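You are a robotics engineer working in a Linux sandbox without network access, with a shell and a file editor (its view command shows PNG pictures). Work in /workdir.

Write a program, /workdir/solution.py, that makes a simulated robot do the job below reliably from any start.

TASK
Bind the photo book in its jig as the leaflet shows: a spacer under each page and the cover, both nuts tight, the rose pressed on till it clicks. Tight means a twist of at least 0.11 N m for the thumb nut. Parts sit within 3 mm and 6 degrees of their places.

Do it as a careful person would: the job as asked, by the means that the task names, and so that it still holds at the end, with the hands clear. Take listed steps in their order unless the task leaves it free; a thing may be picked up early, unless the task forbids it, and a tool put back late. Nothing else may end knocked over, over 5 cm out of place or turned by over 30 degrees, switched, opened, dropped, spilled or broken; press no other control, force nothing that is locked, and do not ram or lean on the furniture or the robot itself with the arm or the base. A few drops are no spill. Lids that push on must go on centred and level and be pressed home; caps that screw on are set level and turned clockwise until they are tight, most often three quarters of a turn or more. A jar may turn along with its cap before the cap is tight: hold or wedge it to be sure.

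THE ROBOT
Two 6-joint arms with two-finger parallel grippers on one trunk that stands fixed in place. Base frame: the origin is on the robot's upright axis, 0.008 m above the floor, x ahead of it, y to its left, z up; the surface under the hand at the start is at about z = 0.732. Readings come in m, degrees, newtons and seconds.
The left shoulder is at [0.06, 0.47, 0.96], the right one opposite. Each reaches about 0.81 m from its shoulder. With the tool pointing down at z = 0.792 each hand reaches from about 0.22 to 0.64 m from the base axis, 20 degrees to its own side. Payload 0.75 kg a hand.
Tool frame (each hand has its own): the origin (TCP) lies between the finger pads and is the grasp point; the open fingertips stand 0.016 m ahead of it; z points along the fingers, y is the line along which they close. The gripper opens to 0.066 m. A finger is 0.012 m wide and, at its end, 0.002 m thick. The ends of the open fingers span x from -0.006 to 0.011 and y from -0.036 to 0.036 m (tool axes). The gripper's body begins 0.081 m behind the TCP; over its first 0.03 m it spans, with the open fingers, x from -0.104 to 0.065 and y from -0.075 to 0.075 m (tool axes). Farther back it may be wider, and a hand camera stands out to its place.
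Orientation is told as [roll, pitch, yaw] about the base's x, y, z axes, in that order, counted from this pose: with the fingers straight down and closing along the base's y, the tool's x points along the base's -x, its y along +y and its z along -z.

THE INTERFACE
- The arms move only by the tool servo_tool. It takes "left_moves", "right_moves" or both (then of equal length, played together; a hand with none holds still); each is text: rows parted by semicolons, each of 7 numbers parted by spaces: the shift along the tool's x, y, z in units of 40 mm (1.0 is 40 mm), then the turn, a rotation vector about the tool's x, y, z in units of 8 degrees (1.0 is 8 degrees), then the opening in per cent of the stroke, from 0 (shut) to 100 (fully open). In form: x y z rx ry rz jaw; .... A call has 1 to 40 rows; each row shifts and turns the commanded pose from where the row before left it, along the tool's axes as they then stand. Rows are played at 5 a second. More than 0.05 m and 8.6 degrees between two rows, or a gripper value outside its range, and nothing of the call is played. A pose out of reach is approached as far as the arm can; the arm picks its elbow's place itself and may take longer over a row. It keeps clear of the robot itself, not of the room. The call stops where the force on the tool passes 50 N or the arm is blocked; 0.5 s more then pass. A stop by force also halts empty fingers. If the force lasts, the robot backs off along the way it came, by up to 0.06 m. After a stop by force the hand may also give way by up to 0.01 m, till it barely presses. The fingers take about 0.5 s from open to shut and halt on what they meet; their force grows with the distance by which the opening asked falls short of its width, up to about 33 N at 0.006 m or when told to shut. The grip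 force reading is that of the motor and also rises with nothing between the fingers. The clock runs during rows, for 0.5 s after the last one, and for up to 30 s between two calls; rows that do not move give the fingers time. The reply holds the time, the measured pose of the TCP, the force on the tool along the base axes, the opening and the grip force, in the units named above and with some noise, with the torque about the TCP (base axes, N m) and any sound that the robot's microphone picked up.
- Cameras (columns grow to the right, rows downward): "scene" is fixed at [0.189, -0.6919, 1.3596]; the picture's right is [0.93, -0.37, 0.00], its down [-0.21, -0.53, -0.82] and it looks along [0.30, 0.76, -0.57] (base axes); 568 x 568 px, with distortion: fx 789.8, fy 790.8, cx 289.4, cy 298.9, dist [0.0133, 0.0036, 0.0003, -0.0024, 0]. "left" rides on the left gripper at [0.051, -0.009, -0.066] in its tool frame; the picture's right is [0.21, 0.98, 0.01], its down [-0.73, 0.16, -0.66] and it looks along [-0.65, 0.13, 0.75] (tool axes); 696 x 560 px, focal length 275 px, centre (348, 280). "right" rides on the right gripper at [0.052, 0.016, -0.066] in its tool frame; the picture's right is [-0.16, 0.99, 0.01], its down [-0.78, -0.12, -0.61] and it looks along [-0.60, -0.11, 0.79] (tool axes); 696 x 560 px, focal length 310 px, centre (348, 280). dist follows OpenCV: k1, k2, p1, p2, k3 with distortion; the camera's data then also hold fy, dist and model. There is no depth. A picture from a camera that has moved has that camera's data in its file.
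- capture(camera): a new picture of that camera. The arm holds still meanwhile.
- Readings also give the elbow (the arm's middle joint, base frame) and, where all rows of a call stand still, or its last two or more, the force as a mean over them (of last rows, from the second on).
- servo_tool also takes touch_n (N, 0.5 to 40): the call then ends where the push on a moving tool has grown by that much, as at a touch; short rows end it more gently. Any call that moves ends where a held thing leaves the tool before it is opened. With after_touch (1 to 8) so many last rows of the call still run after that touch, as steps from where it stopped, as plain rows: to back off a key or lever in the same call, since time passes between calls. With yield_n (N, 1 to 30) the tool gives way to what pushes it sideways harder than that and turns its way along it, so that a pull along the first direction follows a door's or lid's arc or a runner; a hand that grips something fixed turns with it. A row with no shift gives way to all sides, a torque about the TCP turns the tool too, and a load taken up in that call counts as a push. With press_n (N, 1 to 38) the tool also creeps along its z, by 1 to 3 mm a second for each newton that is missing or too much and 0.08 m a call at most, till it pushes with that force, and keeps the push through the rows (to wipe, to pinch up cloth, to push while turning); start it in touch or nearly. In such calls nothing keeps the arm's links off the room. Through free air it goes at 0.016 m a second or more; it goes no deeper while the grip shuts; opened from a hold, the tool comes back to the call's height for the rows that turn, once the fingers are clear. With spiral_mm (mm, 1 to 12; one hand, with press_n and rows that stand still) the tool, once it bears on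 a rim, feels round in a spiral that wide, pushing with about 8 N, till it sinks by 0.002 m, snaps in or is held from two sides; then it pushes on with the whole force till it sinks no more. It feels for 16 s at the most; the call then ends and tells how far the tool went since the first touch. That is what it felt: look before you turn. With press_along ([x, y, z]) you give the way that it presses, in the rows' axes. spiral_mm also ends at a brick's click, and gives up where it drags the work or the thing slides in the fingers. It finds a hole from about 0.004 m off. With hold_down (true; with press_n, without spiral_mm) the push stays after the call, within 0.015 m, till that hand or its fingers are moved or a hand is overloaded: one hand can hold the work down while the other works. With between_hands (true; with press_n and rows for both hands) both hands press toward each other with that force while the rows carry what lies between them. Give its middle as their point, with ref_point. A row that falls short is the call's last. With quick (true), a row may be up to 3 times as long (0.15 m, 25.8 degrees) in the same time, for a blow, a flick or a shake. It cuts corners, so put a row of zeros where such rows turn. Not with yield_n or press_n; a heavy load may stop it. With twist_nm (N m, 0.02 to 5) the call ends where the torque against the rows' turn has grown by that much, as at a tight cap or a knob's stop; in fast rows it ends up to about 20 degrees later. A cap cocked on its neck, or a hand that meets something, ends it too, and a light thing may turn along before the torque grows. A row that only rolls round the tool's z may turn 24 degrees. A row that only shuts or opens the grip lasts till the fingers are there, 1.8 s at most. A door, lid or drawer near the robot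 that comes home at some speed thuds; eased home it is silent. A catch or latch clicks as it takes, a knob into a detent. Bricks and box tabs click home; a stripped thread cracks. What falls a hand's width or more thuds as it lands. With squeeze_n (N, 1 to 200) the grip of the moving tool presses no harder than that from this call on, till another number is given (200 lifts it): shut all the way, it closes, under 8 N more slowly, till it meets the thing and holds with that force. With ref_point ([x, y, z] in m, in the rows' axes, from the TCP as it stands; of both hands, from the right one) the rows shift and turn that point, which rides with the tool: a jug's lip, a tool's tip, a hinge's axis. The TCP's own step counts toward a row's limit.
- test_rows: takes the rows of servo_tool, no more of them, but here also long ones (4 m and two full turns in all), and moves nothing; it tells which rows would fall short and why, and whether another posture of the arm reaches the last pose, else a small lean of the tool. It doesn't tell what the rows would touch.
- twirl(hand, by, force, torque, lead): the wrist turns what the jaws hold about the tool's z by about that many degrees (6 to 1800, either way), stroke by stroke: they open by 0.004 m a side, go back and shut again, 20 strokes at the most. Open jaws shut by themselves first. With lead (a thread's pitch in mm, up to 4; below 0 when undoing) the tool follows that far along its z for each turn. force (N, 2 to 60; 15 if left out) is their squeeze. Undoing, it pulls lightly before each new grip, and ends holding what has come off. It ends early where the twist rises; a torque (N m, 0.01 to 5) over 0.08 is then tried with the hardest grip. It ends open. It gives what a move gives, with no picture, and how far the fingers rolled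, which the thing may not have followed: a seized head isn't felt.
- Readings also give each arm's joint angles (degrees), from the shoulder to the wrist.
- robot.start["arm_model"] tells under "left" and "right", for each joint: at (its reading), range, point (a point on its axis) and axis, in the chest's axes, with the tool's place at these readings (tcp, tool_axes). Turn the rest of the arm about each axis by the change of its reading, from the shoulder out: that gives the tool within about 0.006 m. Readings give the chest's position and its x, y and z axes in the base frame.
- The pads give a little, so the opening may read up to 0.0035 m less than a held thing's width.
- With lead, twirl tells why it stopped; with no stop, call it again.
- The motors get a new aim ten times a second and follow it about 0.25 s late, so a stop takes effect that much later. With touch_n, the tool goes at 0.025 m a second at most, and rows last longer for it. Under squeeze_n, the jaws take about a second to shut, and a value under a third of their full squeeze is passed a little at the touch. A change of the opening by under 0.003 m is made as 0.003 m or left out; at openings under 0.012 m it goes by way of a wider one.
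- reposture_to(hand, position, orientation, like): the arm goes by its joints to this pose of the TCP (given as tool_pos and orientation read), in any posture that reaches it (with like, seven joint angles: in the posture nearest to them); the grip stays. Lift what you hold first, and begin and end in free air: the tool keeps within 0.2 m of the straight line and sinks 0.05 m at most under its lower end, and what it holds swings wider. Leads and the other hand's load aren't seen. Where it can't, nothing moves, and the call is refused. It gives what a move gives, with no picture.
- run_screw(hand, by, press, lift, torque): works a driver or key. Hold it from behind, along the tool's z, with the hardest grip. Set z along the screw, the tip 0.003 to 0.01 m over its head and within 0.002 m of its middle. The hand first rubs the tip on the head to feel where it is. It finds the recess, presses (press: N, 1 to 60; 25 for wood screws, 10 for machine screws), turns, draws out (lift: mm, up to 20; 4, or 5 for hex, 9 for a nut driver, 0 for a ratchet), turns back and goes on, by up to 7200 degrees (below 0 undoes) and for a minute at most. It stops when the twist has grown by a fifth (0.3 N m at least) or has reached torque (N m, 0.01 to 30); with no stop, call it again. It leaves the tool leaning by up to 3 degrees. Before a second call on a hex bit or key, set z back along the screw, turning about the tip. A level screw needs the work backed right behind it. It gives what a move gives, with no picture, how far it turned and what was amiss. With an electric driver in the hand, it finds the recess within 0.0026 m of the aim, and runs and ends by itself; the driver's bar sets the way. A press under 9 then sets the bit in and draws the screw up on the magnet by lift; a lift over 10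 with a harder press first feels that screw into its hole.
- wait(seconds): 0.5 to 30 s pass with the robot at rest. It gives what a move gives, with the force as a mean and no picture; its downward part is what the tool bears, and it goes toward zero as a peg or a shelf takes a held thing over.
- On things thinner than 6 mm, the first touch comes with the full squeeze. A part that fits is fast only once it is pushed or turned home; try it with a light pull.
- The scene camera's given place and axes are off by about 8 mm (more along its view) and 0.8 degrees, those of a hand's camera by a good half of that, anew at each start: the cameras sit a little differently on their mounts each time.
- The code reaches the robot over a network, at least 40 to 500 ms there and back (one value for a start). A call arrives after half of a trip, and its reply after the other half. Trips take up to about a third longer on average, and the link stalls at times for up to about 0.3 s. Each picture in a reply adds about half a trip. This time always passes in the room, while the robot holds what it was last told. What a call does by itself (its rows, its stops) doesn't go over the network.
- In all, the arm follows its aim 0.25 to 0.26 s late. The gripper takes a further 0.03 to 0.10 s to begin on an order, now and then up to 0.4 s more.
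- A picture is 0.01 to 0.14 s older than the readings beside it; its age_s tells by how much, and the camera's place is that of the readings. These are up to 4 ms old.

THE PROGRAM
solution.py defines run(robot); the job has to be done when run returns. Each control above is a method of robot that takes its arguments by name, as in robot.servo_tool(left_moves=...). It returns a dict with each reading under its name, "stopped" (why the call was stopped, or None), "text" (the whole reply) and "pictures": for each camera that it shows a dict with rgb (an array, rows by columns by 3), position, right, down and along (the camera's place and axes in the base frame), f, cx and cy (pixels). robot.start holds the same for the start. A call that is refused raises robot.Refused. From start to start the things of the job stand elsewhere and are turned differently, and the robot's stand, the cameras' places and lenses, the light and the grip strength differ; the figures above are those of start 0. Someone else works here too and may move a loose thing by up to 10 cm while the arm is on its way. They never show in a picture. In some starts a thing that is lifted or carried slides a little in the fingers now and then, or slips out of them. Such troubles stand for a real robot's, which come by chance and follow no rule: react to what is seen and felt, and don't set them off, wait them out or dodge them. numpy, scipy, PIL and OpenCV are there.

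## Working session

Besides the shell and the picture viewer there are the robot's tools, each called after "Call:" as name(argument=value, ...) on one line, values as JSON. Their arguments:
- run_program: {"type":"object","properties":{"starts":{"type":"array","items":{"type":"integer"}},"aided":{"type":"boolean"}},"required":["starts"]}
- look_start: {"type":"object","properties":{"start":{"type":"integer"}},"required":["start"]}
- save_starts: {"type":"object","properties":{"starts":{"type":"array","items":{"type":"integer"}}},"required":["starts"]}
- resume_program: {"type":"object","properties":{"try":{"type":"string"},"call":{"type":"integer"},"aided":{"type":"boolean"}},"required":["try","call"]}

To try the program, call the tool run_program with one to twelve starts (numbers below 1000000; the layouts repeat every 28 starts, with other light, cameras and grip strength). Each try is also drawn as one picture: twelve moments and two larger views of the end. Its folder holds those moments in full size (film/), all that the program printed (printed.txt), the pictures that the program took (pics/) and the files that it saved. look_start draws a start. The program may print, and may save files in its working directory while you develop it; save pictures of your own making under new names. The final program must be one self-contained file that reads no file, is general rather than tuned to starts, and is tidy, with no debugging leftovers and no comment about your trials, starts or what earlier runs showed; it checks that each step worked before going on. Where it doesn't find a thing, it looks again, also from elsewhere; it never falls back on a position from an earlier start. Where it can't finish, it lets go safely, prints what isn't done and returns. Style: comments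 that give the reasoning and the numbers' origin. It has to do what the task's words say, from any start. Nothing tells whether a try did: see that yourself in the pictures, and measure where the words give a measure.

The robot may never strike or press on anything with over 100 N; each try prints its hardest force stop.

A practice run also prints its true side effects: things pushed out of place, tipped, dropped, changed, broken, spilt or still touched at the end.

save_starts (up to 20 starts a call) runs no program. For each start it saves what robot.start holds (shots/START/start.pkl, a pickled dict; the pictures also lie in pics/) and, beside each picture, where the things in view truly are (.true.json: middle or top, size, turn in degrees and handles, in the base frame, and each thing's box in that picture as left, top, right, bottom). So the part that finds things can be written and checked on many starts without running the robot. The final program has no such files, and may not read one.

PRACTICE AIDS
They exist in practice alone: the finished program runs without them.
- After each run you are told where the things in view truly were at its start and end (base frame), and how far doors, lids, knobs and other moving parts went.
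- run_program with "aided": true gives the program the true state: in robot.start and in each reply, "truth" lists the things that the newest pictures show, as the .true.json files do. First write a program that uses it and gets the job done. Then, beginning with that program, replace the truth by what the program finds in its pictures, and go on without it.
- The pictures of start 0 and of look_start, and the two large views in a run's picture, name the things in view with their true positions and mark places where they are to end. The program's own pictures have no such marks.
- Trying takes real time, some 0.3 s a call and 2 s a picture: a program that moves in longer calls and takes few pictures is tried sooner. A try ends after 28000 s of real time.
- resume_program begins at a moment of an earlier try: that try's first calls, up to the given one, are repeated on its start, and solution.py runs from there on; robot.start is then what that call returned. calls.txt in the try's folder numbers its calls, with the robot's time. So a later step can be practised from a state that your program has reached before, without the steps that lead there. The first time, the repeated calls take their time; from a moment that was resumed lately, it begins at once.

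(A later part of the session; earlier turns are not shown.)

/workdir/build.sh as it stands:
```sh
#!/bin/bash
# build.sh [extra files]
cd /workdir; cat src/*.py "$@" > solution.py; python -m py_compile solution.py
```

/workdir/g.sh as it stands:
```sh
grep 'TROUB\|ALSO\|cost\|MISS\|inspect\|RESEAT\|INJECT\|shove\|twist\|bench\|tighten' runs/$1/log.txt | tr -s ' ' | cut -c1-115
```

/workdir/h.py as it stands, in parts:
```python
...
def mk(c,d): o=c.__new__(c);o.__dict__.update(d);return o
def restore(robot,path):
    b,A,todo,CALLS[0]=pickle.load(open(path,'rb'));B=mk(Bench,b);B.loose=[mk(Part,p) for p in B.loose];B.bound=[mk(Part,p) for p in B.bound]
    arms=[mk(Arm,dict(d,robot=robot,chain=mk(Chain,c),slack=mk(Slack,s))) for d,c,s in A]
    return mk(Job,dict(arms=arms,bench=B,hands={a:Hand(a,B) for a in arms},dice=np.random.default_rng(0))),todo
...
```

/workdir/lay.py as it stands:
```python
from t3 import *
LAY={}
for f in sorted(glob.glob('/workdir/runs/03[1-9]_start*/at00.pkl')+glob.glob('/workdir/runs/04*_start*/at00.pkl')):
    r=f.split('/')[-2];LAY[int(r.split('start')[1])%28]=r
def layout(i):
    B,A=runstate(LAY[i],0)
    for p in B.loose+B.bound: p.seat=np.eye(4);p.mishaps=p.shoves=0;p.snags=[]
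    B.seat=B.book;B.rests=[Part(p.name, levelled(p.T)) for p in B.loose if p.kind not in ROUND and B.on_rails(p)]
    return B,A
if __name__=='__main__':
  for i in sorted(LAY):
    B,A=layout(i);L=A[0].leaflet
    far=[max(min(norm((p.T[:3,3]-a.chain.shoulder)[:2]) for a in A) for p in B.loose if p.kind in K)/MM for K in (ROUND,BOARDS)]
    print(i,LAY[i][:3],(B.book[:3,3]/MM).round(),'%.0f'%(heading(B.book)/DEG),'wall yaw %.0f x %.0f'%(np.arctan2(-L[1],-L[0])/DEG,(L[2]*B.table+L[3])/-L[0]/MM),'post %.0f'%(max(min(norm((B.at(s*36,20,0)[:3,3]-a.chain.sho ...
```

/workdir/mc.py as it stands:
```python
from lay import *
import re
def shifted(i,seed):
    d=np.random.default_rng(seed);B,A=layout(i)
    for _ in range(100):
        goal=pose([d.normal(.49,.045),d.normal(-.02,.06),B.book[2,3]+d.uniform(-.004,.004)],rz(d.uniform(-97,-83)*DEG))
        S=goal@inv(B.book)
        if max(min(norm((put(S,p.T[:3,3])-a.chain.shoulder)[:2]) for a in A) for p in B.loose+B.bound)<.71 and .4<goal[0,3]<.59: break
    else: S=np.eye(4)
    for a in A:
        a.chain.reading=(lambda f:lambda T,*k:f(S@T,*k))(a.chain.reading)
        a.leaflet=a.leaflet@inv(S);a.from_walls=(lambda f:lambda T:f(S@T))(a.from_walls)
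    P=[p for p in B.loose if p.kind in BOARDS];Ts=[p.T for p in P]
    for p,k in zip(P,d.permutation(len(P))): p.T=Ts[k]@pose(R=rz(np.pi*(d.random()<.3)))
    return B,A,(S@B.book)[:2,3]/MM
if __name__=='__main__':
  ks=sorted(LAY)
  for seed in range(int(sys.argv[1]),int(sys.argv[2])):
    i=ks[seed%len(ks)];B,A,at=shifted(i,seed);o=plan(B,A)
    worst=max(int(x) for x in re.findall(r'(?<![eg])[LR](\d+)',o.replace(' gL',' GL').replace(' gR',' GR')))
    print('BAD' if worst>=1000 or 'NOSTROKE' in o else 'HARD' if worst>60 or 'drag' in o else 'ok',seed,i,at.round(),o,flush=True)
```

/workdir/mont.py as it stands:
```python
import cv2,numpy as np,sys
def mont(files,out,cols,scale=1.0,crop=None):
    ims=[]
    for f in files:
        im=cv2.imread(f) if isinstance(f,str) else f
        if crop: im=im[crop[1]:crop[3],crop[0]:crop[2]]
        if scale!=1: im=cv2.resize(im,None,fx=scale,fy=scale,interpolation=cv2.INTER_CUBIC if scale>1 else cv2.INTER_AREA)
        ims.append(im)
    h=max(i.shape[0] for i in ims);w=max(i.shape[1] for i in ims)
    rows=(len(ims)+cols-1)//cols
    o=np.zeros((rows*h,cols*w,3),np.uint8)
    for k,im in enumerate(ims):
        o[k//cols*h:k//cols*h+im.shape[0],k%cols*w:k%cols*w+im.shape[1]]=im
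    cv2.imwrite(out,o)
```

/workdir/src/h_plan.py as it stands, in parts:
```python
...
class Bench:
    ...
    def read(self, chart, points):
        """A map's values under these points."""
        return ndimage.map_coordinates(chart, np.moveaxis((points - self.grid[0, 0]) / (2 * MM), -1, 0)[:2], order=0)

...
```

Call:
run_program(starts=[51,52,53,54,63])

```text
start 51: the program crashed; ended at 140 s after 47 calls; force stops 0; side effects: none; picture: runs/035_start51/film.png
truly, at the start (base frame, m): spacer strip middle [0.414, -0.035, 0.742], turned -5.0 degrees; book page middle [0.496, 0.073, 0.745], turned 72.0 degrees; spacer strip middle [0.41, -0.083, 0.742], turned -5.0 degrees; book page middle [0.576, 0.069, 0.745], turned -107.0 degrees; spacer strip middle [0.4, -0.141, 0.742], turned 11.0 degrees; book page middle [0.4, -0.334, 0.744], turned 92.0 degrees; spacer strip middle [0.387, -0.194, 0.742], turned -14.0 degrees; book page middle [0.481, -0.365, 0.744], turned 83.0 degrees; spacer strip middle [0.398, -0.225, 0.742], turned -5.0 degrees; book cover middle [0.403, 0.091, 0.745], turned -89.0 degrees; thumb nut middle [0.545, -0.228, 0.737], turned 139.0 degrees; thumb nut middle [0.666, -0.242, 0.737], turned 137.0 degrees; rose button middle [0.613, -0.299, 0.739], turned -61.0 degrees; board rest middle [0.44, -0.346, 0.735], turned -111.0 degrees; book back board middle [0.559, -0.147, 0.754], turned -95.0 degrees; board rest middle [0.423, -0.129, 0.735], turned -12.0 degrees
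truly, at the end (base frame, m): spacer strip middle [0.414, -0.035, 0.742], turned -5.0 degrees; book page middle [0.496, 0.073, 0.745], turned 72.0 degrees; spacer strip middle [0.41, -0.083, 0.742], turned -5.0 degrees; book page middle [0.576, 0.069, 0.745], turned -107.0 degrees; spacer strip middle [0.4, -0.141, 0.742], turned 11.0 degrees; book page middle [0.4, -0.334, 0.744], turned 92.0 degrees; spacer strip middle [0.387, -0.194, 0.742], turned -14.0 degrees; book page middle [0.481, -0.365, 0.744], turned 83.0 degrees; spacer strip middle [0.398, -0.225, 0.742], turned -5.0 degrees; book cover middle [0.403, 0.091, 0.745], turned -89.0 degrees; thumb nut middle [0.545, -0.228, 0.737], turned 139.0 degrees; thumb nut middle [0.666, -0.242, 0.737], turned 137.0 degrees; rose button middle [0.613, -0.299, 0.739], turned -61.0 degrees; book back board middle [0.559, -0.147, 0.754], turned -95.0 degrees; shop base middle [0.542, 0.428, 0.738], turned -135.0 degrees; board rest middle [0.423, -0.129, 0.735], turned -12.0 degrees
truly, parts that move: pink mailer left front ear turns from 90 (shut) to 0 (open) degrees: -0 at the start, -0 to -0 on the way, -0 at the end
Traceback (most recent call last):
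  File "solution.py", line 2084, in run
    save(job,todo) #DBG
    ~~~~^^^^^^^^^^
  File "solution.py", line 2156, in save
    def save(*a): _save(*a);trim()
                  ~~~~~^^^^
  File "solution.py", line 2122, in save
    pickle.dump((dict(B.__dict__,loose=[p.__dict__ for p in B.loose],bound=[p.__dict__ for p in B.bound]),[(dict(a.__dict__,robot=None,chain=None,slack=None,reply={k:v for k,v in a.reply.items() if k!='pictures'}),a.chain.__dict__,a.slack.__dict__) for a in job.arms],list(todo),CALLS[0]),open(name+'.pkl','wb'))
    ~~~~~~~~~~~^^^^^^^^^^^^^^^^^^^^^^^^^^^^^^^^^^^^^^^^^^^^^^^^^^^^^^^^^^^^^^^^^^^^^^^^^^^^^^^^^^^^^^^^^^^^^^^^^^^^^^^^^^^^^^^^^^^^^^^^^^^^^^^^^^^^^^^^^^^^^^^^^^^^^^^^^^^^^^^^^^^^^^^^^^^^^^^^^^^^^^^^^^^^^^^^^^^^^^^^^^^^^^^^^^^^^^^^^^^^^^^^^^^^^^^^^^^^^^^^^^^^^^^^^^^^^^^^^^^^^^^^^^^^^^^^^^^^^^^^^^^^^^^^^^^^^^^^^
_pickle.PicklingError: Can't pickle <class '<run_path>.Part'>: import of module '<run_path>' failed

start 52: the program crashed; ended at 125 s after 47 calls; force stops 0; side effects: none; picture: runs/035_start52/film.png
truly, at the start (base frame, m): spacer strip middle [0.356, -0.028, 0.759], turned 17.0 degrees; book page middle [0.381, -0.319, 0.761], turned -58.0 degrees; spacer strip middle [0.355, -0.079, 0.759], turned -5.0 degrees; book page middle [0.426, 0.128, 0.76], turned -83.0 degrees; spacer strip middle [0.367, -0.107, 0.759], turned 2.0 degrees; book page middle [0.454, -0.278, 0.761], turned -55.0 degrees; spacer strip middle [0.358, -0.156, 0.759], turned 5.0 degrees; book page middle [0.518, 0.133, 0.76], turned -74.0 degrees; spacer strip middle [0.362, -0.2, 0.758], turned 5.0 degrees; book cover middle [0.349, 0.127, 0.761], turned -87.0 degrees; thumb nut middle [0.434, -0.065, 0.753], turned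 -151.0 degrees; thumb nut middle [0.606, 0.068, 0.753], turned 98.0 degrees; rose button middle [0.469, 0.017, 0.755], turned -143.0 degrees; board rest middle [0.378, -0.104, 0.752], turned 11.0 degrees; board rest middle [0.429, 0.125, 0.752], turned -82.0 degrees; dress form middle [0.406, 0.255, 0.763], turned -54.0 degrees
truly, at the end (base frame, m): spacer strip middle [0.356, -0.028, 0.759], turned 17.0 degrees; book page middle [0.381, -0.319, 0.761], turned -58.0 degrees; spacer strip middle [0.355, -0.079, 0.759], turned -5.0 degrees; book page middle [0.426, 0.128, 0.76], turned -83.0 degrees; spacer strip middle [0.367, -0.107, 0.759], turned 2.0 degrees; book page middle [0.454, -0.278, 0.761], turned -55.0 degrees; spacer strip middle [0.358, -0.156, 0.759], turned 5.0 degrees; book page middle [0.518, 0.133, 0.76], turned -74.0 degrees; spacer strip middle [0.362, -0.2, 0.758], turned 5.0 degrees; book cover middle [0.349, 0.127, 0.761], turned -87.0 degrees; thumb nut middle [0.434, -0.065, 0.753], turned -151.0 degrees; thumb nut middle [0.606, 0.068, 0.753], turned 98.0 degrees; rose button middle [0.469, 0.017, 0.755], turned -143.0 degrees; shop base middle [0.391, 0.489, 0.755], turned -106.0 degrees; shop counter middle [0.34, 0.314, 0.762], turned -30.0 degrees; chimney middle [0.453, 0.327, 0.764], turned -98.0 degrees
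truly, parts that move: pink mailer left front ear turns from 90 (shut) to 0 (open) degrees: -0 at the start, -0 to -0 on the way, -0 at the end; pink mailer left outer wall turns from 90 (shut) to 0 (open) degrees: -0 at the start, -0 to -0 on the way, -0 at the end; pink mailer left wall top turns from 90 (shut) to 0 (open) degrees: -0 at the start, -0 to -0 on the way, -0 at the end
Traceback (most recent call last):
  File "solution.py", line 2084, in run
    save(job,todo) #DBG
    ~~~~^^^^^^^^^^
  File "solution.py", line 2156, in save
    def save(*a): _save(*a);trim()
                  ~~~~~^^^^
  File "solution.py", line 2122, in save
    pickle.dump((dict(B.__dict__,loose=[p.__dict__ for p in B.loose],bound=[p.__dict__ for p in B.bound]),[(dict(a.__dict__,robot=None,chain=None,slack=None,reply={k:v for k,v in a.reply.items() if k!='pictures'}),a.chain.__dict__,a.slack.__dict__) for a in job.arms],list(todo),CALLS[0]),open(name+'.pkl','wb'))
    ~~~~~~~~~~~^^^^^^^^^^^^^^^^^^^^^^^^^^^^^^^^^^^^^^^^^^^^^^^^^^^^^^^^^^^^^^^^^^^^^^^^^^^^^^^^^^^^^^^^^^^^^^^^^^^^^^^^^^^^^^^^^^^^^^^^^^^^^^^^^^^^^^^^^^^^^^^^^^^^^^^^^^^^^^^^^^^^^^^^^^^^^^^^^^^^^^^^^^^^^^^^^^^^^^^^^^^^^^^^^^^^^^^^^^^^^^^^^^^^^^^^^^^^^^^^^^^^^^^^^^^^^^^^^^^^^^^^^^^^^^^^^^^^^^^^^^^^^^^^^^^^^^^^^
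_pickle.PicklingError: Can't pickle <class '<run_path>.Part'>: import of module '<run_path>' failed

start 53: the program crashed; ended at 127 s after 47 calls; force stops 0; side effects: none; picture: runs/035_start53/film.png
truly, at the start (base frame, m): spacer strip middle [0.395, 0.051, 0.749], turned 13.0 degrees; book page middle [0.607, 0.188, 0.76], turned -102.0 degrees; spacer strip middle [0.408, -0.003, 0.759], turned 3.0 degrees; book page middle [0.539, -0.262, 0.76], turned -113.0 degrees; spacer strip middle [0.404, -0.022, 0.759], turned 6.0 degrees; book page middle [0.442, 0.181, 0.76], turned -89.0 degrees; spacer strip middle [0.424, -0.075, 0.756], turned 13.0 degrees; book page middle [0.445, -0.234, 0.76], turned 39.0 degrees; spacer strip middle [0.433, -0.117, 0.754], turned 13.0 degrees; book cover middle [0.522, 0.184, 0.761], turned 91.0 degrees; thumb nut middle [0.35, -0.206, 0.753], turned -19.0 degrees; thumb nut middle [0.65, -0.163, 0.753], turned -180.0 degrees; rose button middle [0.535, -0.118, 0.755], turned 0.0 degrees; dress form middle [0.389, 0.315, 0.764], turned -31.0 degrees; board rest middle [0.522, 0.184, 0.752], turned -89.0 degrees; board rest middle [0.382, -0.067, 0.752], turned -21.0 degrees
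truly, at the end (base frame, m): spacer strip middle [0.395, 0.051, 0.749], turned 13.0 degrees; book page middle [0.607, 0.188, 0.76], turned -102.0 degrees; spacer strip middle [0.408, -0.003, 0.759], turned 3.0 degrees; spacer strip middle [0.404, -0.022, 0.759], turned 6.0 degrees; book page middle [0.442, 0.181, 0.76], turned -89.0 degrees; book cover middle [0.522, 0.184, 0.761], turned 91.0 degrees; chimney middle [0.455, 0.407, 0.762], turned -125.0 degrees; shop counter middle [0.467, 0.323, 0.763], turned -117.0 degrees; rose pot middle [0.519, 0.325, 0.762], turned -134.0 degrees; board rest middle [0.382, -0.067, 0.752], turned -21.0 degrees; rose pot middle [0.586, 0.389, 0.762], turned -113.0 degrees; book leaflet middle [0.832, 0.044, 0.88], turned -90.0 degrees; board rest middle [0.522, 0.184, 0.752], turned -89.0 degrees
truly, parts that move: pink mailer left inner wall turns from 90 (shut) to 0 (open) degrees: -0 at the start, -0 to -0 on the way, -0 at the end; pink mailer left front ear turns from 90 (shut) to 0 (open) degrees: -0 at the start, -0 to -0 on the way, -0 at the end; pink mailer left outer wall turns from 90 (shut) to 0 (open) degrees: -0 at the start, -0 to -0 on the way, -0 at the end
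Traceback (most recent call last):
  File "solution.py", line 2084, in run
    save(job,todo) #DBG
    ~~~~^^^^^^^^^^
  File "solution.py", line 2156, in save
    def save(*a): _save(*a);trim()
                  ~~~~~^^^^
  File "solution.py", line 2122, in save
    pickle.dump((dict(B.__dict__,loose=[p.__dict__ for p in B.loose],bound=[p.__dict__ for p in B.bound]),[(dict(a.__dict__,robot=None,chain=None,slack=None,reply={k:v for k,v in a.reply.items() if k!='pictures'}),a.chain.__dict__,a.slack.__dict__) for a in job.arms],list(todo),CALLS[0]),open(name+'.pkl','wb'))
    ~~~~~~~~~~~^^^^^^^^^^^^^^^^^^^^^^^^^^^^^^^^^^^^^^^^^^^^^^^^^^^^^^^^^^^^^^^^^^^^^^^^^^^^^^^^^^^^^^^^^^^^^^^^^^^^^^^^^^^^^^^^^^^^^^^^^^^^^^^^^^^^^^^^^^^^^^^^^^^^^^^^^^^^^^^^^^^^^^^^^^^^^^^^^^^^^^^^^^^^^^^^^^^^^^^^^^^^^^^^^^^^^^^^^^^^^^^^^^^^^^^^^^^^^^^^^^^^^^^^^^^^^^^^^^^^^^^^^^^^^^^^^^^^^^^^^^^^^^^^^^^^^^^^^
_pickle.PicklingError: Can't pickle <class '<run_path>.Part'>: import of module '<run_path>' failed

start 54: the program crashed; ended at 156 s after 47 calls; force stops 0; side effects: none; picture: runs/035_start54/film.png
truly, at the start (base frame, m): spacer strip middle [0.406, 0.096, 0.747], turned 0.0 degrees; book page middle [0.581, 0.24, 0.749], turned -79.0 degrees; spacer strip middle [0.431, 0.043, 0.747], turned 0.0 degrees; book page middle [0.491, 0.22, 0.749], turned -68.0 degrees; spacer strip middle [0.403, 0.028, 0.747], turned -1.0 degrees; book page middle [0.401, 0.2, 0.749], turned -66.0 degrees; spacer strip middle [0.409, -0.041, 0.747], turned -16.0 degrees; book page middle [0.509, -0.15, 0.748], turned 110.0 degrees; spacer strip middle [0.418, -0.084, 0.747], turned 1.0 degrees; book cover middle [0.416, -0.193, 0.749], turned 110.0 degrees; thumb nut middle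 [0.676, 0.16, 0.741], turned 30.0 degrees; thumb nut middle [0.629, -0.048, 0.741], turned -3.0 degrees; rose button middle [0.619, -0.232, 0.743], turned 5.0 degrees; board rest middle [0.493, 0.224, 0.74], turned -78.0 degrees; board rest middle [0.47, -0.175, 0.74], turned -57.0 degrees; board rest middle [0.401, -0.002, 0.74], turned -4.0 degrees
truly, at the end (base frame, m): spacer strip middle [0.406, 0.096, 0.747], turned 0.0 degrees; book page middle [0.581, 0.24, 0.749], turned -79.0 degrees; spacer strip middle [0.431, 0.043, 0.747], turned 0.0 degrees; book page middle [0.491, 0.22, 0.749], turned -68.0 degrees; spacer strip middle [0.403, 0.028, 0.747], turned -1.0 degrees; book page middle [0.401, 0.2, 0.749], turned -66.0 degrees; spacer strip middle [0.409, -0.041, 0.747], turned -16.0 degrees; book page middle [0.509, -0.15, 0.748], turned 110.0 degrees; spacer strip middle [0.418, -0.084, 0.747], turned 1.0 degrees; book cover middle [0.416, -0.193, 0.749], turned 110.0 degrees; thumb nut middle [0.676, 0.16, 0.741], turned 30.0 degrees; thumb nut middle [0.629, -0.048, 0.741], turned -3.0 degrees; rose button middle [0.619, -0.232, 0.743], turned 5.0 degrees; shop counter middle [0.391, 0.46, 0.751], turned -132.0 degrees; dress form middle [0.394, 0.402, 0.751], turned -53.0 degrees; chimney middle [0.471, 0.458, 0.751], turned -99.0 degrees
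truly, parts that move: pink mailer left inner wall turns from 90 (shut) to 0 (open) degrees: -0 at the start, -0 to -0 on the way, -0 at the end; pink mailer left wall top turns from 90 (shut) to 0 (open) degrees: -0 at the start, -0 to -0 on the way, -0 at the end; pink mailer left outer wall turns from 90 (shut) to 0 (open) degrees: -0 at the start, -0 to -0 on the way, -0 at the end
Traceback (most recent call last):
  File "solution.py", line 2084, in run
    save(job,todo) #DBG
    ~~~~^^^^^^^^^^
  File "solution.py", line 2156, in save
    def save(*a): _save(*a);trim()
                  ~~~~~^^^^
  File "solution.py", line 2122, in save
    pickle.dump((dict(B.__dict__,loose=[p.__dict__ for p in B.loose],bound=[p.__dict__ for p in B.bound]),[(dict(a.__dict__,robot=None,chain=None,slack=None,reply={k:v for k,v in a.reply.items() if k!='pictures'}),a.chain.__dict__,a.slack.__dict__) for a in job.arms],list(todo),CALLS[0]),open(name+'.pkl','wb'))
    ~~~~~~~~~~~^^^^^^^^^^^^^^^^^^^^^^^^^^^^^^^^^^^^^^^^^^^^^^^^^^^^^^^^^^^^^^^^^^^^^^^^^^^^^^^^^^^^^^^^^^^^^^^^^^^^^^^^^^^^^^^^^^^^^^^^^^^^^^^^^^^^^^^^^^^^^^^^^^^^^^^^^^^^^^^^^^^^^^^^^^^^^^^^^^^^^^^^^^^^^^^^^^^^^^^^^^^^^^^^^^^^^^^^^^^^^^^^^^^^^^^^^^^^^^^^^^^^^^^^^^^^^^^^^^^^^^^^^^^^^^^^^^^^^^^^^^^^^^^^^^^^^^^^^
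_pickle.PicklingError: Can't pickle <class '<run_path>.Part'>: import of module '<run_path>' failed

start 63: the program crashed; ended at 136 s after 47 calls; force stops 0; side effects: none; picture: runs/035_start63/film.png
truly, at the start (base frame, m): spacer strip middle [0.306, 0.159, 0.757], turned -4.0 degrees; book page middle [0.487, 0.262, 0.757], turned 74.0 degrees; spacer strip middle [0.31, 0.102, 0.757], turned 16.0 degrees; book page middle [0.394, -0.121, 0.757], turned -70.0 degrees; spacer strip middle [0.32, 0.074, 0.757], turned 14.0 degrees; book page middle [0.478, -0.103, 0.757], turned 93.0 degrees; spacer strip middle [0.33, 0.028, 0.757], turned 12.0 degrees; book page middle [0.4, 0.262, 0.757], turned 72.0 degrees; spacer strip middle [0.328, -0.015, 0.757], turned 12.0 degrees; book cover middle [0.575, 0.253, 0.758], turned -86.0 degrees; thumb nut middle [0.416, 0.085, 0.75], turned -78.0 degrees; thumb nut middle [0.602, 0.022, 0.75], turned 170.0 degrees; rose button middle [0.47, -0.023, 0.752], turned -4.0 degrees; board rest middle [0.488, 0.261, 0.749], turned -91.0 degrees; board rest middle [0.439, -0.113, 0.749], turned -76.0 degrees; book back board middle [0.481, 0.077, 0.767], turned -84.0 degrees
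truly, at the end (base frame, m): spacer strip middle [0.306, 0.159, 0.757], turned -4.0 degrees; book page middle [0.487, 0.262, 0.757], turned 74.0 degrees; spacer strip middle [0.31, 0.102, 0.757], turned 16.0 degrees; book page middle [0.394, -0.121, 0.757], turned -70.0 degrees; spacer strip middle [0.32, 0.074, 0.757], turned 14.0 degrees; spacer strip middle [0.33, 0.028, 0.757], turned 12.0 degrees; book page middle [0.4, 0.262, 0.757], turned 72.0 degrees; spacer strip middle [0.328, -0.015, 0.757], turned 12.0 degrees; book cover middle [0.575, 0.253, 0.758], turned -86.0 degrees; thumb nut middle [0.416, 0.085, 0.75], turned -78.0 degrees; rose button middle [0.47, -0.023, 0.752], turned -4.0 degrees; shop counter middle [0.277, 0.483, 0.762], turned -69.0 degrees; dress form middle [0.305, 0.38, 0.76], turned -59.0 degrees; chimney middle [0.379, 0.485, 0.76], turned -101.0 degrees; rose pot middle [0.407, 0.419, 0.761], turned -144.0 degrees; rose pot middle [0.466, 0.492, 0.761], turned -110.0 degrees
truly, parts that move: pink mailer left lid wing turns from 90 (shut) to 0 (open) degrees: 0 at the start, 0 to 0 on the way, 0 at the end; pink mailer front wall turns from 90 (shut) to 0 (open) degrees: 0 at the start, 0 to 0 on the way, 0 at the end; pink mailer left front ear turns from 90 (shut) to 0 (open) degrees: -0 at the start, -0 to -0 on the way, -0 at the end
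Traceback (most recent call last):
  File "solution.py", line 2084, in run
    save(job,todo) #DBG
    ~~~~^^^^^^^^^^
  File "solution.py", line 2156, in save
    def save(*a): _save(*a);trim()
                  ~~~~~^^^^
  File "solution.py", line 2122, in save
    pickle.dump((dict(B.__dict__,loose=[p.__dict__ for p in B.loose],bound=[p.__dict__ for p in B.bound]),[(dict(a.__dict__,robot=None,chain=None,slack=None,reply={k:v for k,v in a.reply.items() if k!='pictures'}),a.chain.__dict__,a.slack.__dict__) for a in job.arms],list(todo),CALLS[0]),open(name+'.pkl','wb'))
    ~~~~~~~~~~~^^^^^^^^^^^^^^^^^^^^^^^^^^^^^^^^^^^^^^^^^^^^^^^^^^^^^^^^^^^^^^^^^^^^^^^^^^^^^^^^^^^^^^^^^^^^^^^^^^^^^^^^^^^^^^^^^^^^^^^^^^^^^^^^^^^^^^^^^^^^^^^^^^^^^^^^^^^^^^^^^^^^^^^^^^^^^^^^^^^^^^^^^^^^^^^^^^^^^^^^^^^^^^^^^^^^^^^^^^^^^^^^^^^^^^^^^^^^^^^^^^^^^^^^^^^^^^^^^^^^^^^^^^^^^^^^^^^^^^^^^^^^^^^^^^^^^^^^^
_pickle.PicklingError: Can't pickle <class '<run_path>.Part'>: import of module '<run_path>' failed
```

```bash
cd /workdir && python - <<'E'
s=open('h.py').read()
s=s.replace("bound=[p.__dict__ for p in B.bound]),","bound=[p.__dict__ for p in B.bound],rests=[p.__dict__ for p in B.rests]),\n      ")
s=s.replace("B.bound=[mk(Part,p) for p in B.bound]\n","B.bound=[mk(Part,p) for p in B.bound];B.rests=[mk(Part,p) for p in B.rests]\n")
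open('h.py','w').write(s)
s=open('dev.py').read()
s=s.replace("B.bound=[mk(Part,p) for p in B.bound]\n","B.bound=[mk(Part,p) for p in B.bound];B.rests=[mk(Part,p) for p in B.rests if type(p)is dict]\n")
open('dev.py','w').write(s)
E
grep -c rests h.py dev.py; ./build.sh h.py; cat o1 | cut -d' ' -f1 | sort | uniq -c; grep -v '^ok' o1 | cut -c1-250
```

```text
h.py:2
dev.py:1
     15 
      1 AttributeError:
      1 Traceback
Traceback (most recent call last):
  File "/workdir/mc.py", line 19, in <module>
    i=ks[seed%len(ks)];B,A,at=shifted(i,seed);o=plan(B,A)
                                                ~~~~^^^^^
  File "/workdir/t3.py", line 6, in plan
    c=Move(F,A,p,F.place(p.kind),dice).cost
      ~~~~^^^^^^^^^^^^^^^^^^^^^^^^^^^^
  File "/workdir/src/h_plan.py", line 311, in __init__
    by_slant = np.array([costs(goal @ slant, True) + roll for slant, roll in zip(slants, rolls)])
                         ~~~~~^^^^^^^^^^^^^^^^^^^^
  File "/workdir/src/h_plan.py", line 305, in costs
    table[:, usable] += room_cost(bench.clearance(part, T @ G[usable], at_goal or whole_book))
                                  ~~~~~~~~~~~~~~~^^^^^^^^^^^^^^^^^^^^^^^^^^^^^^^^^^^^^^^^^^^^
  File "/workdir/src/h_plan.py", line 266, in clearance
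    vague = [np.where(beside_rails, self.read(self.from_rails, fingers), 1)] + [norm(fingers - s) / 2 for s in part.snags]
                                              ^^^^^^^^^^^^^^^
AttributeError: 'Bench' object has no attribute 'from_rails'. Did you mean: 'on_rails'?
```

Call:
run_program(starts=[51,52,53,54,63])

```text
start 51: the program ran to its end; ended at 1844 s after 1075 calls; force stops 0; side effects: none; picture: runs/036_start51/film.png
truly, at the start (base frame, m): spacer strip middle [0.414, -0.035, 0.742], turned -5.0 degrees; book page middle [0.496, 0.073, 0.745], turned 72.0 degrees; spacer strip middle [0.41, -0.083, 0.742], turned -5.0 degrees; book page middle [0.576, 0.069, 0.745], turned -107.0 degrees; spacer strip middle [0.4, -0.141, 0.742], turned 11.0 degrees; book page middle [0.4, -0.334, 0.744], turned 92.0 degrees; spacer strip middle [0.387, -0.194, 0.742], turned -14.0 degrees; book page middle [0.481, -0.365, 0.744], turned 83.0 degrees; spacer strip middle [0.398, -0.225, 0.742], turned -5.0 degrees; book cover middle [0.403, 0.091, 0.745], turned -89.0 degrees; thumb nut middle [0.545, -0.228, 0.737], turned 139.0 degrees; thumb nut middle [0.666, -0.242, 0.737], turned 137.0 degrees; rose button middle [0.613, -0.299, 0.739], turned -61.0 degrees; board rest middle [0.44, -0.346, 0.735], turned -111.0 degrees; book back board middle [0.559, -0.147, 0.754], turned -95.0 degrees; board rest middle [0.423, -0.129, 0.735], turned -12.0 degrees
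truly, at the end (base frame, m): spacer strip middle [0.579, -0.149, 0.749], turned 85.0 degrees; book page middle [0.559, -0.147, 0.741], turned -95.0 degrees; book page middle [0.559, -0.148, 0.748], turned -95.0 degrees; book page middle [0.559, -0.147, 0.755], turned -95.0 degrees; book page middle [0.559, -0.147, 0.762], turned -95.0 degrees; book cover middle [0.56, -0.147, 0.769], turned -95.0 degrees; thumb nut middle [0.576, -0.185, 0.774], turned 69.0 degrees; thumb nut middle [0.582, -0.113, 0.774], turned 69.0 degrees; rose button middle [0.552, -0.147, 0.777], turned 127.0 degrees; pink mailer left inner wall middle [0.407, -0.5, 0.732], turned to -0.0 degrees (shut 90.0, open 0.0); pink mailer left wall top middle [0.407, -0.533, 0.732], turned to -0.0 degrees (shut 90.0, open 0.0); pink mailer left front ear middle [0.329, -0.578, 0.732], turned to -0.0 degrees (shut 90.0, open 0.0); pink mailer left outer wall middle [0.407, -0.566, 0.732], turned to -0.0 degrees (shut 90.0, open 0.0); board rest middle [0.44, -0.346, 0.735], turned -111.0 degrees; shop counter middle [0.452, 0.302, 0.748], turned -60.0 degrees; pink mailer left back ear middle [0.485, -0.58, 0.732], turned to 0.0 degrees (shut 90.0, open 0.0)
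truly, parts that move: pink mailer left front ear turns from 90 (shut) to 0 (open) degrees: -0 at the start, -0 to -0 on the way, -0 at the end; pink mailer left inner wall turns from 90 (shut) to 0 (open) degrees: -0 at the start, -0 to -0 on the way, -0 at the end; pink mailer left wall top turns from 90 (shut) to 0 (open) degrees: -0 at the start, -0 to -0 on the way, -0 at the end; pink mailer left outer wall turns from 90 (shut) to 0 (open) degrees: -0 at the start, -0 to -0 on the way, -0 at the end; pink mailer left back ear turns from 90 (shut) to 0 (open) degrees: 0 at the start, 0 to 0 on the way, 0 at the end
Looking again, since the fingers did not close on the part.
The book is bound: both nuts are tight and the rose has clicked.

start 52: the program ran to its end; ended at 2141 s after 1460 calls; force stops 0; side effects: none; picture: runs/036_start52/film.png
truly, at the start (base frame, m): spacer strip middle [0.356, -0.028, 0.759], turned 17.0 degrees; book page middle [0.381, -0.319, 0.761], turned -58.0 degrees; spacer strip middle [0.355, -0.079, 0.759], turned -5.0 degrees; book page middle [0.426, 0.128, 0.76], turned -83.0 degrees; spacer strip middle [0.367, -0.107, 0.759], turned 2.0 degrees; book page middle [0.454, -0.278, 0.761], turned -55.0 degrees; spacer strip middle [0.358, -0.156, 0.759], turned 5.0 degrees; book page middle [0.518, 0.133, 0.76], turned -74.0 degrees; spacer strip middle [0.362, -0.2, 0.758], turned 5.0 degrees; book cover middle [0.349, 0.127, 0.761], turned -87.0 degrees; thumb nut middle [0.434, -0.065, 0.753], turned -151.0 degrees; thumb nut middle [0.606, 0.068, 0.753], turned 98.0 degrees; rose button middle [0.469, 0.017, 0.755], turned -143.0 degrees; board rest middle [0.378, -0.104, 0.752], turned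 11.0 degrees; board rest middle [0.429, 0.125, 0.752], turned -82.0 degrees; dress form middle [0.406, 0.255, 0.763], turned -54.0 degrees
truly, at the end (base frame, m): spacer strip middle [0.545, -0.065, 0.78], turned 96.0 degrees; book page middle [0.526, -0.067, 0.758], turned -84.0 degrees; book page middle [0.526, -0.067, 0.765], turned -84.0 degrees; book page middle [0.526, -0.067, 0.771], turned -84.0 degrees; book page middle [0.526, -0.067, 0.778], turned -84.0 degrees; book cover middle [0.526, -0.067, 0.786], turned -84.0 degrees; thumb nut middle [0.549, -0.1, 0.79], turned 151.0 degrees; thumb nut middle [0.542, -0.03, 0.79], turned 175.0 degrees; rose button middle [0.518, -0.067, 0.793], turned 170.0 degrees; pink mailer left front ear middle [0.393, -0.453, 0.749], turned to -0.0 degrees (shut 90.0, open 0.0); pink mailer front wall middle [0.391, -0.549, 0.749], turned to 0.0 degrees (shut 90.0, open 0.0); pink mailer left outer wall middle [0.471, -0.441, 0.749], turned to -0.0 degrees (shut 90.0, open 0.0); pink mailer left wall top middle [0.471, -0.407, 0.749], turned to -0.0 degrees (shut 90.0, open 0.0); street lamp middle [0.367, 0.666, 0.794], turned -83.0 degrees; board rest middle [0.414, -0.3, 0.753], turned -57.0 degrees; pink mailer left inner wall middle [0.471, -0.374, 0.749], turned to -0.0 degrees (shut 90.0, open 0.0)
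truly, parts that move: pink mailer left front ear turns from 90 (shut) to 0 (open) degrees: -0 at the start, -0 to -0 on the way, -0 at the end; pink mailer left outer wall turns from 90 (shut) to 0 (open) degrees: -0 at the start, -0 to -0 on the way, -0 at the end; pink mailer left wall top turns from 90 (shut) to 0 (open) degrees: -0 at the start, -0 to -0 on the way, -0 at the end; pink mailer left inner wall turns from 90 (shut) to 0 (open) degrees: -0 at the start, -0 to -0 on the way, -0 at the end; pink mailer front wall turns from 90 (shut) to 0 (open) degrees: 0 at the start, 0 to 0 on the way, 0 at the end
The book is bound: both nuts are tight and the rose has clicked.

start 53: the program ran to its end; ended at 2617 s after 1720 calls; force stops 0; side effects: none; picture: runs/036_start53/film.png
truly, at the start (base frame, m): spacer strip middle [0.395, 0.051, 0.749], turned 13.0 degrees; book page middle [0.607, 0.188, 0.76], turned -102.0 degrees; spacer strip middle [0.408, -0.003, 0.759], turned 3.0 degrees; book page middle [0.539, -0.262, 0.76], turned -113.0 degrees; spacer strip middle [0.404, -0.022, 0.759], turned 6.0 degrees; book page middle [0.442, 0.181, 0.76], turned -89.0 degrees; spacer strip middle [0.424, -0.075, 0.756], turned 13.0 degrees; book page middle [0.445, -0.234, 0.76], turned 39.0 degrees; spacer strip middle [0.433, -0.117, 0.754], turned 13.0 degrees; book cover middle [0.522, 0.184, 0.761], turned 91.0 degrees; thumb nut middle [0.35, -0.206, 0.753], turned -19.0 degrees; thumb nut middle [0.65, -0.163, 0.753], turned -180.0 degrees; rose button middle [0.535, -0.118, 0.755], turned 0.0 degrees; dress form middle [0.389, 0.315, 0.764], turned -31.0 degrees; board rest middle [0.522, 0.184, 0.752], turned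 -89.0 degrees; board rest middle [0.382, -0.067, 0.752], turned -21.0 degrees
truly, at the end (base frame, m): spacer strip middle [0.578, -0.028, 0.766], turned 90.0 degrees; book page middle [0.559, -0.029, 0.757], turned -89.0 degrees; spacer strip middle [0.579, -0.028, 0.779], turned 91.0 degrees; book page middle [0.559, -0.029, 0.764], turned -89.0 degrees; spacer strip middle [0.578, -0.029, 0.772], turned 91.0 degrees; book page middle [0.559, -0.029, 0.771], turned -89.0 degrees; spacer strip middle [0.579, -0.028, 0.752], turned 91.0 degrees; book page middle [0.559, -0.029, 0.778], turned -89.0 degrees; spacer strip middle [0.579, -0.028, 0.759], turned 91.0 degrees; book cover middle [0.559, -0.027, 0.785], turned -90.0 degrees; thumb nut middle [0.579, -0.064, 0.79], turned -12.0 degrees; thumb nut middle [0.578, 0.007, 0.79], turned 18.0 degrees; rose button middle [0.552, -0.028, 0.792], turned -29.0 degrees; pink mailer left front ear middle [0.381, -0.498, 0.749], turned to -0.0 degrees (shut 90.0, open 0.0); chimney middle [0.455, 0.407, 0.762], turned -125.0 degrees; pink mailer left inner wall middle [0.437, -0.402, 0.749], turned to -0.0 degrees (shut 90.0, open 0.0)
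truly, parts that move: pink mailer left inner wall turns from 90 (shut) to 0 (open) degrees: -0 at the start, -0 to -0 on the way, -0 at the end; pink mailer left front ear turns from 90 (shut) to 0 (open) degrees: -0 at the start, -0 to -0 on the way, -0 at the end; pink mailer left outer wall turns from 90 (shut) to 0 (open) degrees: -0 at the start, -0 to -0 on the way, -0 at the end
Looking again, since the part is no longer where it was.
The book is bound: both nuts are tight and the rose has clicked.

start 54: the program ran to its end; ended at 3213 s after 1735 calls; force stops 0; side effects: none; picture: runs/036_start54/film.png
truly, at the start (base frame, m): spacer strip middle [0.406, 0.096, 0.747], turned 0.0 degrees; book page middle [0.581, 0.24, 0.749], turned -79.0 degrees; spacer strip middle [0.431, 0.043, 0.747], turned 0.0 degrees; book page middle [0.491, 0.22, 0.749], turned -68.0 degrees; spacer strip middle [0.403, 0.028, 0.747], turned -1.0 degrees; book page middle [0.401, 0.2, 0.749], turned -66.0 degrees; spacer strip middle [0.409, -0.041, 0.747], turned -16.0 degrees; book page middle [0.509, -0.15, 0.748], turned 110.0 degrees; spacer strip middle [0.418, -0.084, 0.747], turned 1.0 degrees; book cover middle [0.416, -0.193, 0.749], turned 110.0 degrees; thumb nut middle [0.676, 0.16, 0.741], turned 30.0 degrees; thumb nut middle [0.629, -0.048, 0.741], turned -3.0 degrees; rose button middle [0.619, -0.232, 0.743], turned 5.0 degrees; board rest middle [0.493, 0.224, 0.74], turned -78.0 degrees; board rest middle [0.47, -0.175, 0.74], turned -57.0 degrees; board rest middle [0.401, -0.002, 0.74], turned -4.0 degrees
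truly, at the end (base frame, m): book page middle [0.578, 0.037, 0.745], turned -83.0 degrees; book page middle [0.578, 0.036, 0.752], turned -83.0 degrees; book page middle [0.577, 0.037, 0.759], turned -83.0 degrees; book page middle [0.578, 0.036, 0.766], turned -83.0 degrees; book cover middle [0.577, 0.037, 0.773], turned -84.0 degrees; thumb nut middle [0.601, 0.004, 0.778], turned -98.0 degrees; thumb nut middle [0.593, 0.073, 0.777], turned -109.0 degrees; rose button middle [0.57, 0.036, 0.78], turned 88.0 degrees; shop counter middle [0.391, 0.46, 0.751], turned -132.0 degrees; dress form middle [0.394, 0.402, 0.751], turned -53.0 degrees; pink mailer left front ear middle [0.383, -0.453, 0.737], turned to -0.0 degrees (shut 90.0, open 0.0); chimney middle [0.471, 0.458, 0.751], turned -99.0 degrees; pink mailer left wall top middle [0.435, -0.378, 0.737], turned to -0.0 degrees (shut 90.0, open 0.0); pink mailer front wall middle [0.422, -0.541, 0.737], turned to 0.0 degrees (shut 90.0, open 0.0); pink mailer left outer wall middle [0.449, -0.409, 0.737], turned to -0.0 degrees (shut 90.0, open 0.0); pink mailer left inner wall middle [0.421, -0.348, 0.737], turned to -0.0 degrees (shut 90.0, open 0.0)
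truly, parts that move: pink mailer left inner wall turns from 90 (shut) to 0 (open) degrees: -0 at the start, -0 to -0 on the way, -0 at the end; pink mailer left wall top turns from 90 (shut) to 0 (open) degrees: -0 at the start, -0 to -0 on the way, -0 at the end; pink mailer left outer wall turns from 90 (shut) to 0 (open) degrees: -0 at the start, -0 to -0 on the way, -0 at the end; pink mailer front wall turns from 90 (shut) to 0 (open) degrees: 0 at the start, 0 to 0 on the way, 0 at the end; pink mailer left lid wing turns from 90 (shut) to 0 (open) degrees: 0 at the start, 0 to 0 on the way, 0 at the end; pink mailer left front ear turns from 90 (shut) to 0 (open) degrees: -0 at the start, -0 to -0 on the way, -0 at the end
The book is bound: both nuts are tight and the rose has clicked.

start 63: the program ran to its end; ended at 1577 s after 883 calls; force stops 0; side effects: none; picture: runs/036_start63/film.png
truly, at the start (base frame, m): spacer strip middle [0.306, 0.159, 0.757], turned -4.0 degrees; book page middle [0.487, 0.262, 0.757], turned 74.0 degrees; spacer strip middle [0.31, 0.102, 0.757], turned 16.0 degrees; book page middle [0.394, -0.121, 0.757], turned -70.0 degrees; spacer strip middle [0.32, 0.074, 0.757], turned 14.0 degrees; book page middle [0.478, -0.103, 0.757], turned 93.0 degrees; spacer strip middle [0.33, 0.028, 0.757], turned 12.0 degrees; book page middle [0.4, 0.262, 0.757], turned 72.0 degrees; spacer strip middle [0.328, -0.015, 0.757], turned 12.0 degrees; book cover middle [0.575, 0.253, 0.758], turned -86.0 degrees; thumb nut middle [0.416, 0.085, 0.75], turned -78.0 degrees; thumb nut middle [0.602, 0.022, 0.75], turned 170.0 degrees; rose button middle [0.47, -0.023, 0.752], turned -4.0 degrees; board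 rest middle [0.488, 0.261, 0.749], turned -91.0 degrees; board rest middle [0.439, -0.113, 0.749], turned -76.0 degrees; book back board middle [0.481, 0.077, 0.767], turned -84.0 degrees
truly, at the end (base frame, m): book page middle [0.48, 0.078, 0.754], turned -84.0 degrees; book page middle [0.48, 0.077, 0.761], turned -84.0 degrees; book page middle [0.48, 0.077, 0.768], turned -85.0 degrees; book page middle [0.48, 0.077, 0.774], turned -85.0 degrees; book cover middle [0.48, 0.077, 0.781], turned -85.0 degrees; thumb nut middle [0.502, 0.045, 0.786], turned -78.0 degrees; thumb nut middle [0.496, 0.113, 0.786], turned -3.0 degrees; rose button middle [0.473, 0.077, 0.788], turned -88.0 degrees; shop counter middle [0.277, 0.483, 0.762], turned -69.0 degrees; dress form middle [0.305, 0.38, 0.76], turned -59.0 degrees; chimney middle [0.379, 0.485, 0.76], turned -101.0 degrees; pink mailer front wall middle [0.315, -0.486, 0.746], turned to 0.0 degrees (shut 90.0, open 0.0); pink mailer left front ear middle [0.261, -0.406, 0.746], turned to -0.0 degrees (shut 90.0, open 0.0); rose pot middle [0.407, 0.419, 0.761], turned -144.0 degrees; pink mailer middle [0.38, -0.441, 0.746], turned -56.0 degrees; pink mailer left outer wall middle [0.318, -0.351, 0.746], turned to -0.0 degrees (shut 90.0, open 0.0)
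truly, parts that move: pink mailer left lid wing turns from 90 (shut) to 0 (open) degrees: 0 at the start, 0 to 0 on the way, 0 at the end; pink mailer front wall turns from 90 (shut) to 0 (open) degrees: 0 at the start, 0 to 0 on the way, 0 at the end; pink mailer left front ear turns from 90 (shut) to 0 (open) degrees: -0 at the start, -0 to -0 on the way, -0 at the end; pink mailer tuck flap turns from 90 (shut) to 0 (open) degrees: -0 at the start, -0 to -0 on the way, -0 at the end; pink mailer left inner wall turns from 90 (shut) to 0 (open) degrees: -0 at the start, -0 to -0 on the way, -0 at the end; pink mailer left wall top turns from 90 (shut) to 0 (open) degrees: -0 at the start, -0 to -0 on the way, -0 at the end; pink mailer left outer wall turns from 90 (shut) to 0 (open) degrees: -0 at the start, -0 to -0 on the way, -0 at the end
The book is bound: both nuts are tight and the rose has clicked.
```

```bash
cd /workdir; cp -r src src_bak36; sed -i "s#03\[1-9\]_start#03[2-46-9]_start#" lay.py; (OMP_NUM_THREADS=1 nohup python mc.py 0 108 > o1 2>&1 &) ;(OMP_NUM_THREADS=1 nohup python mc.py 108 216 > o2 2>&1 &) ; for r in 51 52 53 54 63; do echo == $r $(grep -c MISSED runs/036_start$r/log.txt) misses; ./g.sh 036_start$r | grep 'TROUB\|ALSO\|twist\|tighten\|shove\|RESEAT\|STOP' | cut -c1-90; done; grep -B4 -A8 TROUB runs/036_start51/log.txt | tr -s ' ' | cut -c1-130
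```

```text
== 51 3 misses
 9 pink left cost 23.0 STOP [492.33 70.81 743.75] tilt 5 u 16 t 135.8
 17 TROUBLE mount the fingers did not close on the part
122 tighten right tilt 0 span 335 t 893.9
141 twist 0.170 proud 0.31
157 tighten right tilt 20 span 105 t 1296.0
181 twist 0.170 proud -0.43
== 52 13 misses
147 tighten right tilt 15 span 115 t 1038.7
196 twist 0.170 proud 0.12
208 tighten right tilt 25 span 75 t 1550.0
244 twist 0.170 proud -0.16
== 53 15 misses
 8 pink left cost 24.2 STOP [605.9 190.51 757.49] tilt 25 u -36 t 121.1
 84 shove spacer right cost 24.2 False [405.82 -2.77 758.1 ] [31.95 1.8 0. ]
143 cover left cost 15.3 STOP [521.09 186.16 757.8 ] tilt 20 u 15 t 649.8
177 tighten right tilt 30 span 85 t 1250.9
230 twist 0.170 proud -1.28
247 TROUBLE mount the part is no longer where it was
255 tighten left tilt 35 span 50 t 1113.8
307 twist 0.170 proud -0.63
== 54 4 misses
 78 green right cost 21.5 STOP [ 509.62 -151.67 744.88] tilt 20 u -14 t 168.1
 93 spacer right cost 22.3 STOP [419.2 -85.32 745.32] tilt 20 u -24 t 808.1
106 cover right cost 21.5 STOP [ 415.71 -194.94 745.26] tilt 20 u -14 t 952.1
138 tighten left tilt 40 span 30 t 1273.6
303 twist 0.170 proud -0.28
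303 nut right cost 33.5 STOP [629.87 -50.21 744.32] tilt 40 u -8 t 1100.4
320 tighten left tilt 30 span 75 t 2514.9
352 twist 0.170 proud -0.02
== 63 0 misses
 44 yellow right cost 12.2 STOP [477.16 -98.49 755.42] tilt 20 u -14 t 143.0
107 tighten left tilt 15 span 125 t 761.0
142 twist 0.170 proud 0.38
154 tighten left tilt 0 span 335 t 1224.4
162 twist 0.170 proud 0.06
 16 see pink [ 0.13 -0.05 0.29 0. 0. 0.04] z10.49 q0.89
 17 home 2 [ 0.79 -0.04 0. -0.15 -0.46 0.08]
 17 home 3 [ 0.39 -0.05 0.44 -0.39 -0.21 0.09]
 17 shut op 28.8 gf 32.4 F [-11.9, -12.4, 3.7] M [0.32, -0.21, -0.1]
 17 TROUBLE mount the fingers did not close on the part
 21 pink right cost 5.7 [501.83 67.73 743.59] tilt 30 u 27 t 300.5
 21 book [-0.29 -0.04 0.05 -0. 0. 0. ] q0.86
 21 posts [ 0.05 0.09 -0.05] q0.91 1.56
 22 see pink [ 0.23 -0.17 0.35 0.06 0.37 -0.04] z10.55 q0.85
 23 see pink [ 0.19 0.01 -0.15 0.17 0.21 0.04] z10.40 q0.90
 24 home 4 [-0.08 0.18 -0.36 -0.92 0.13 -0.03]
 24 home 1 [ 0.7 0.73 0.28 -0.1 -0.65 0.16]
 24 shut op 56.7 gf 32.9 F [-9.5, -8.2, 4.4] M [0.08, -0.37, -0.06]
```

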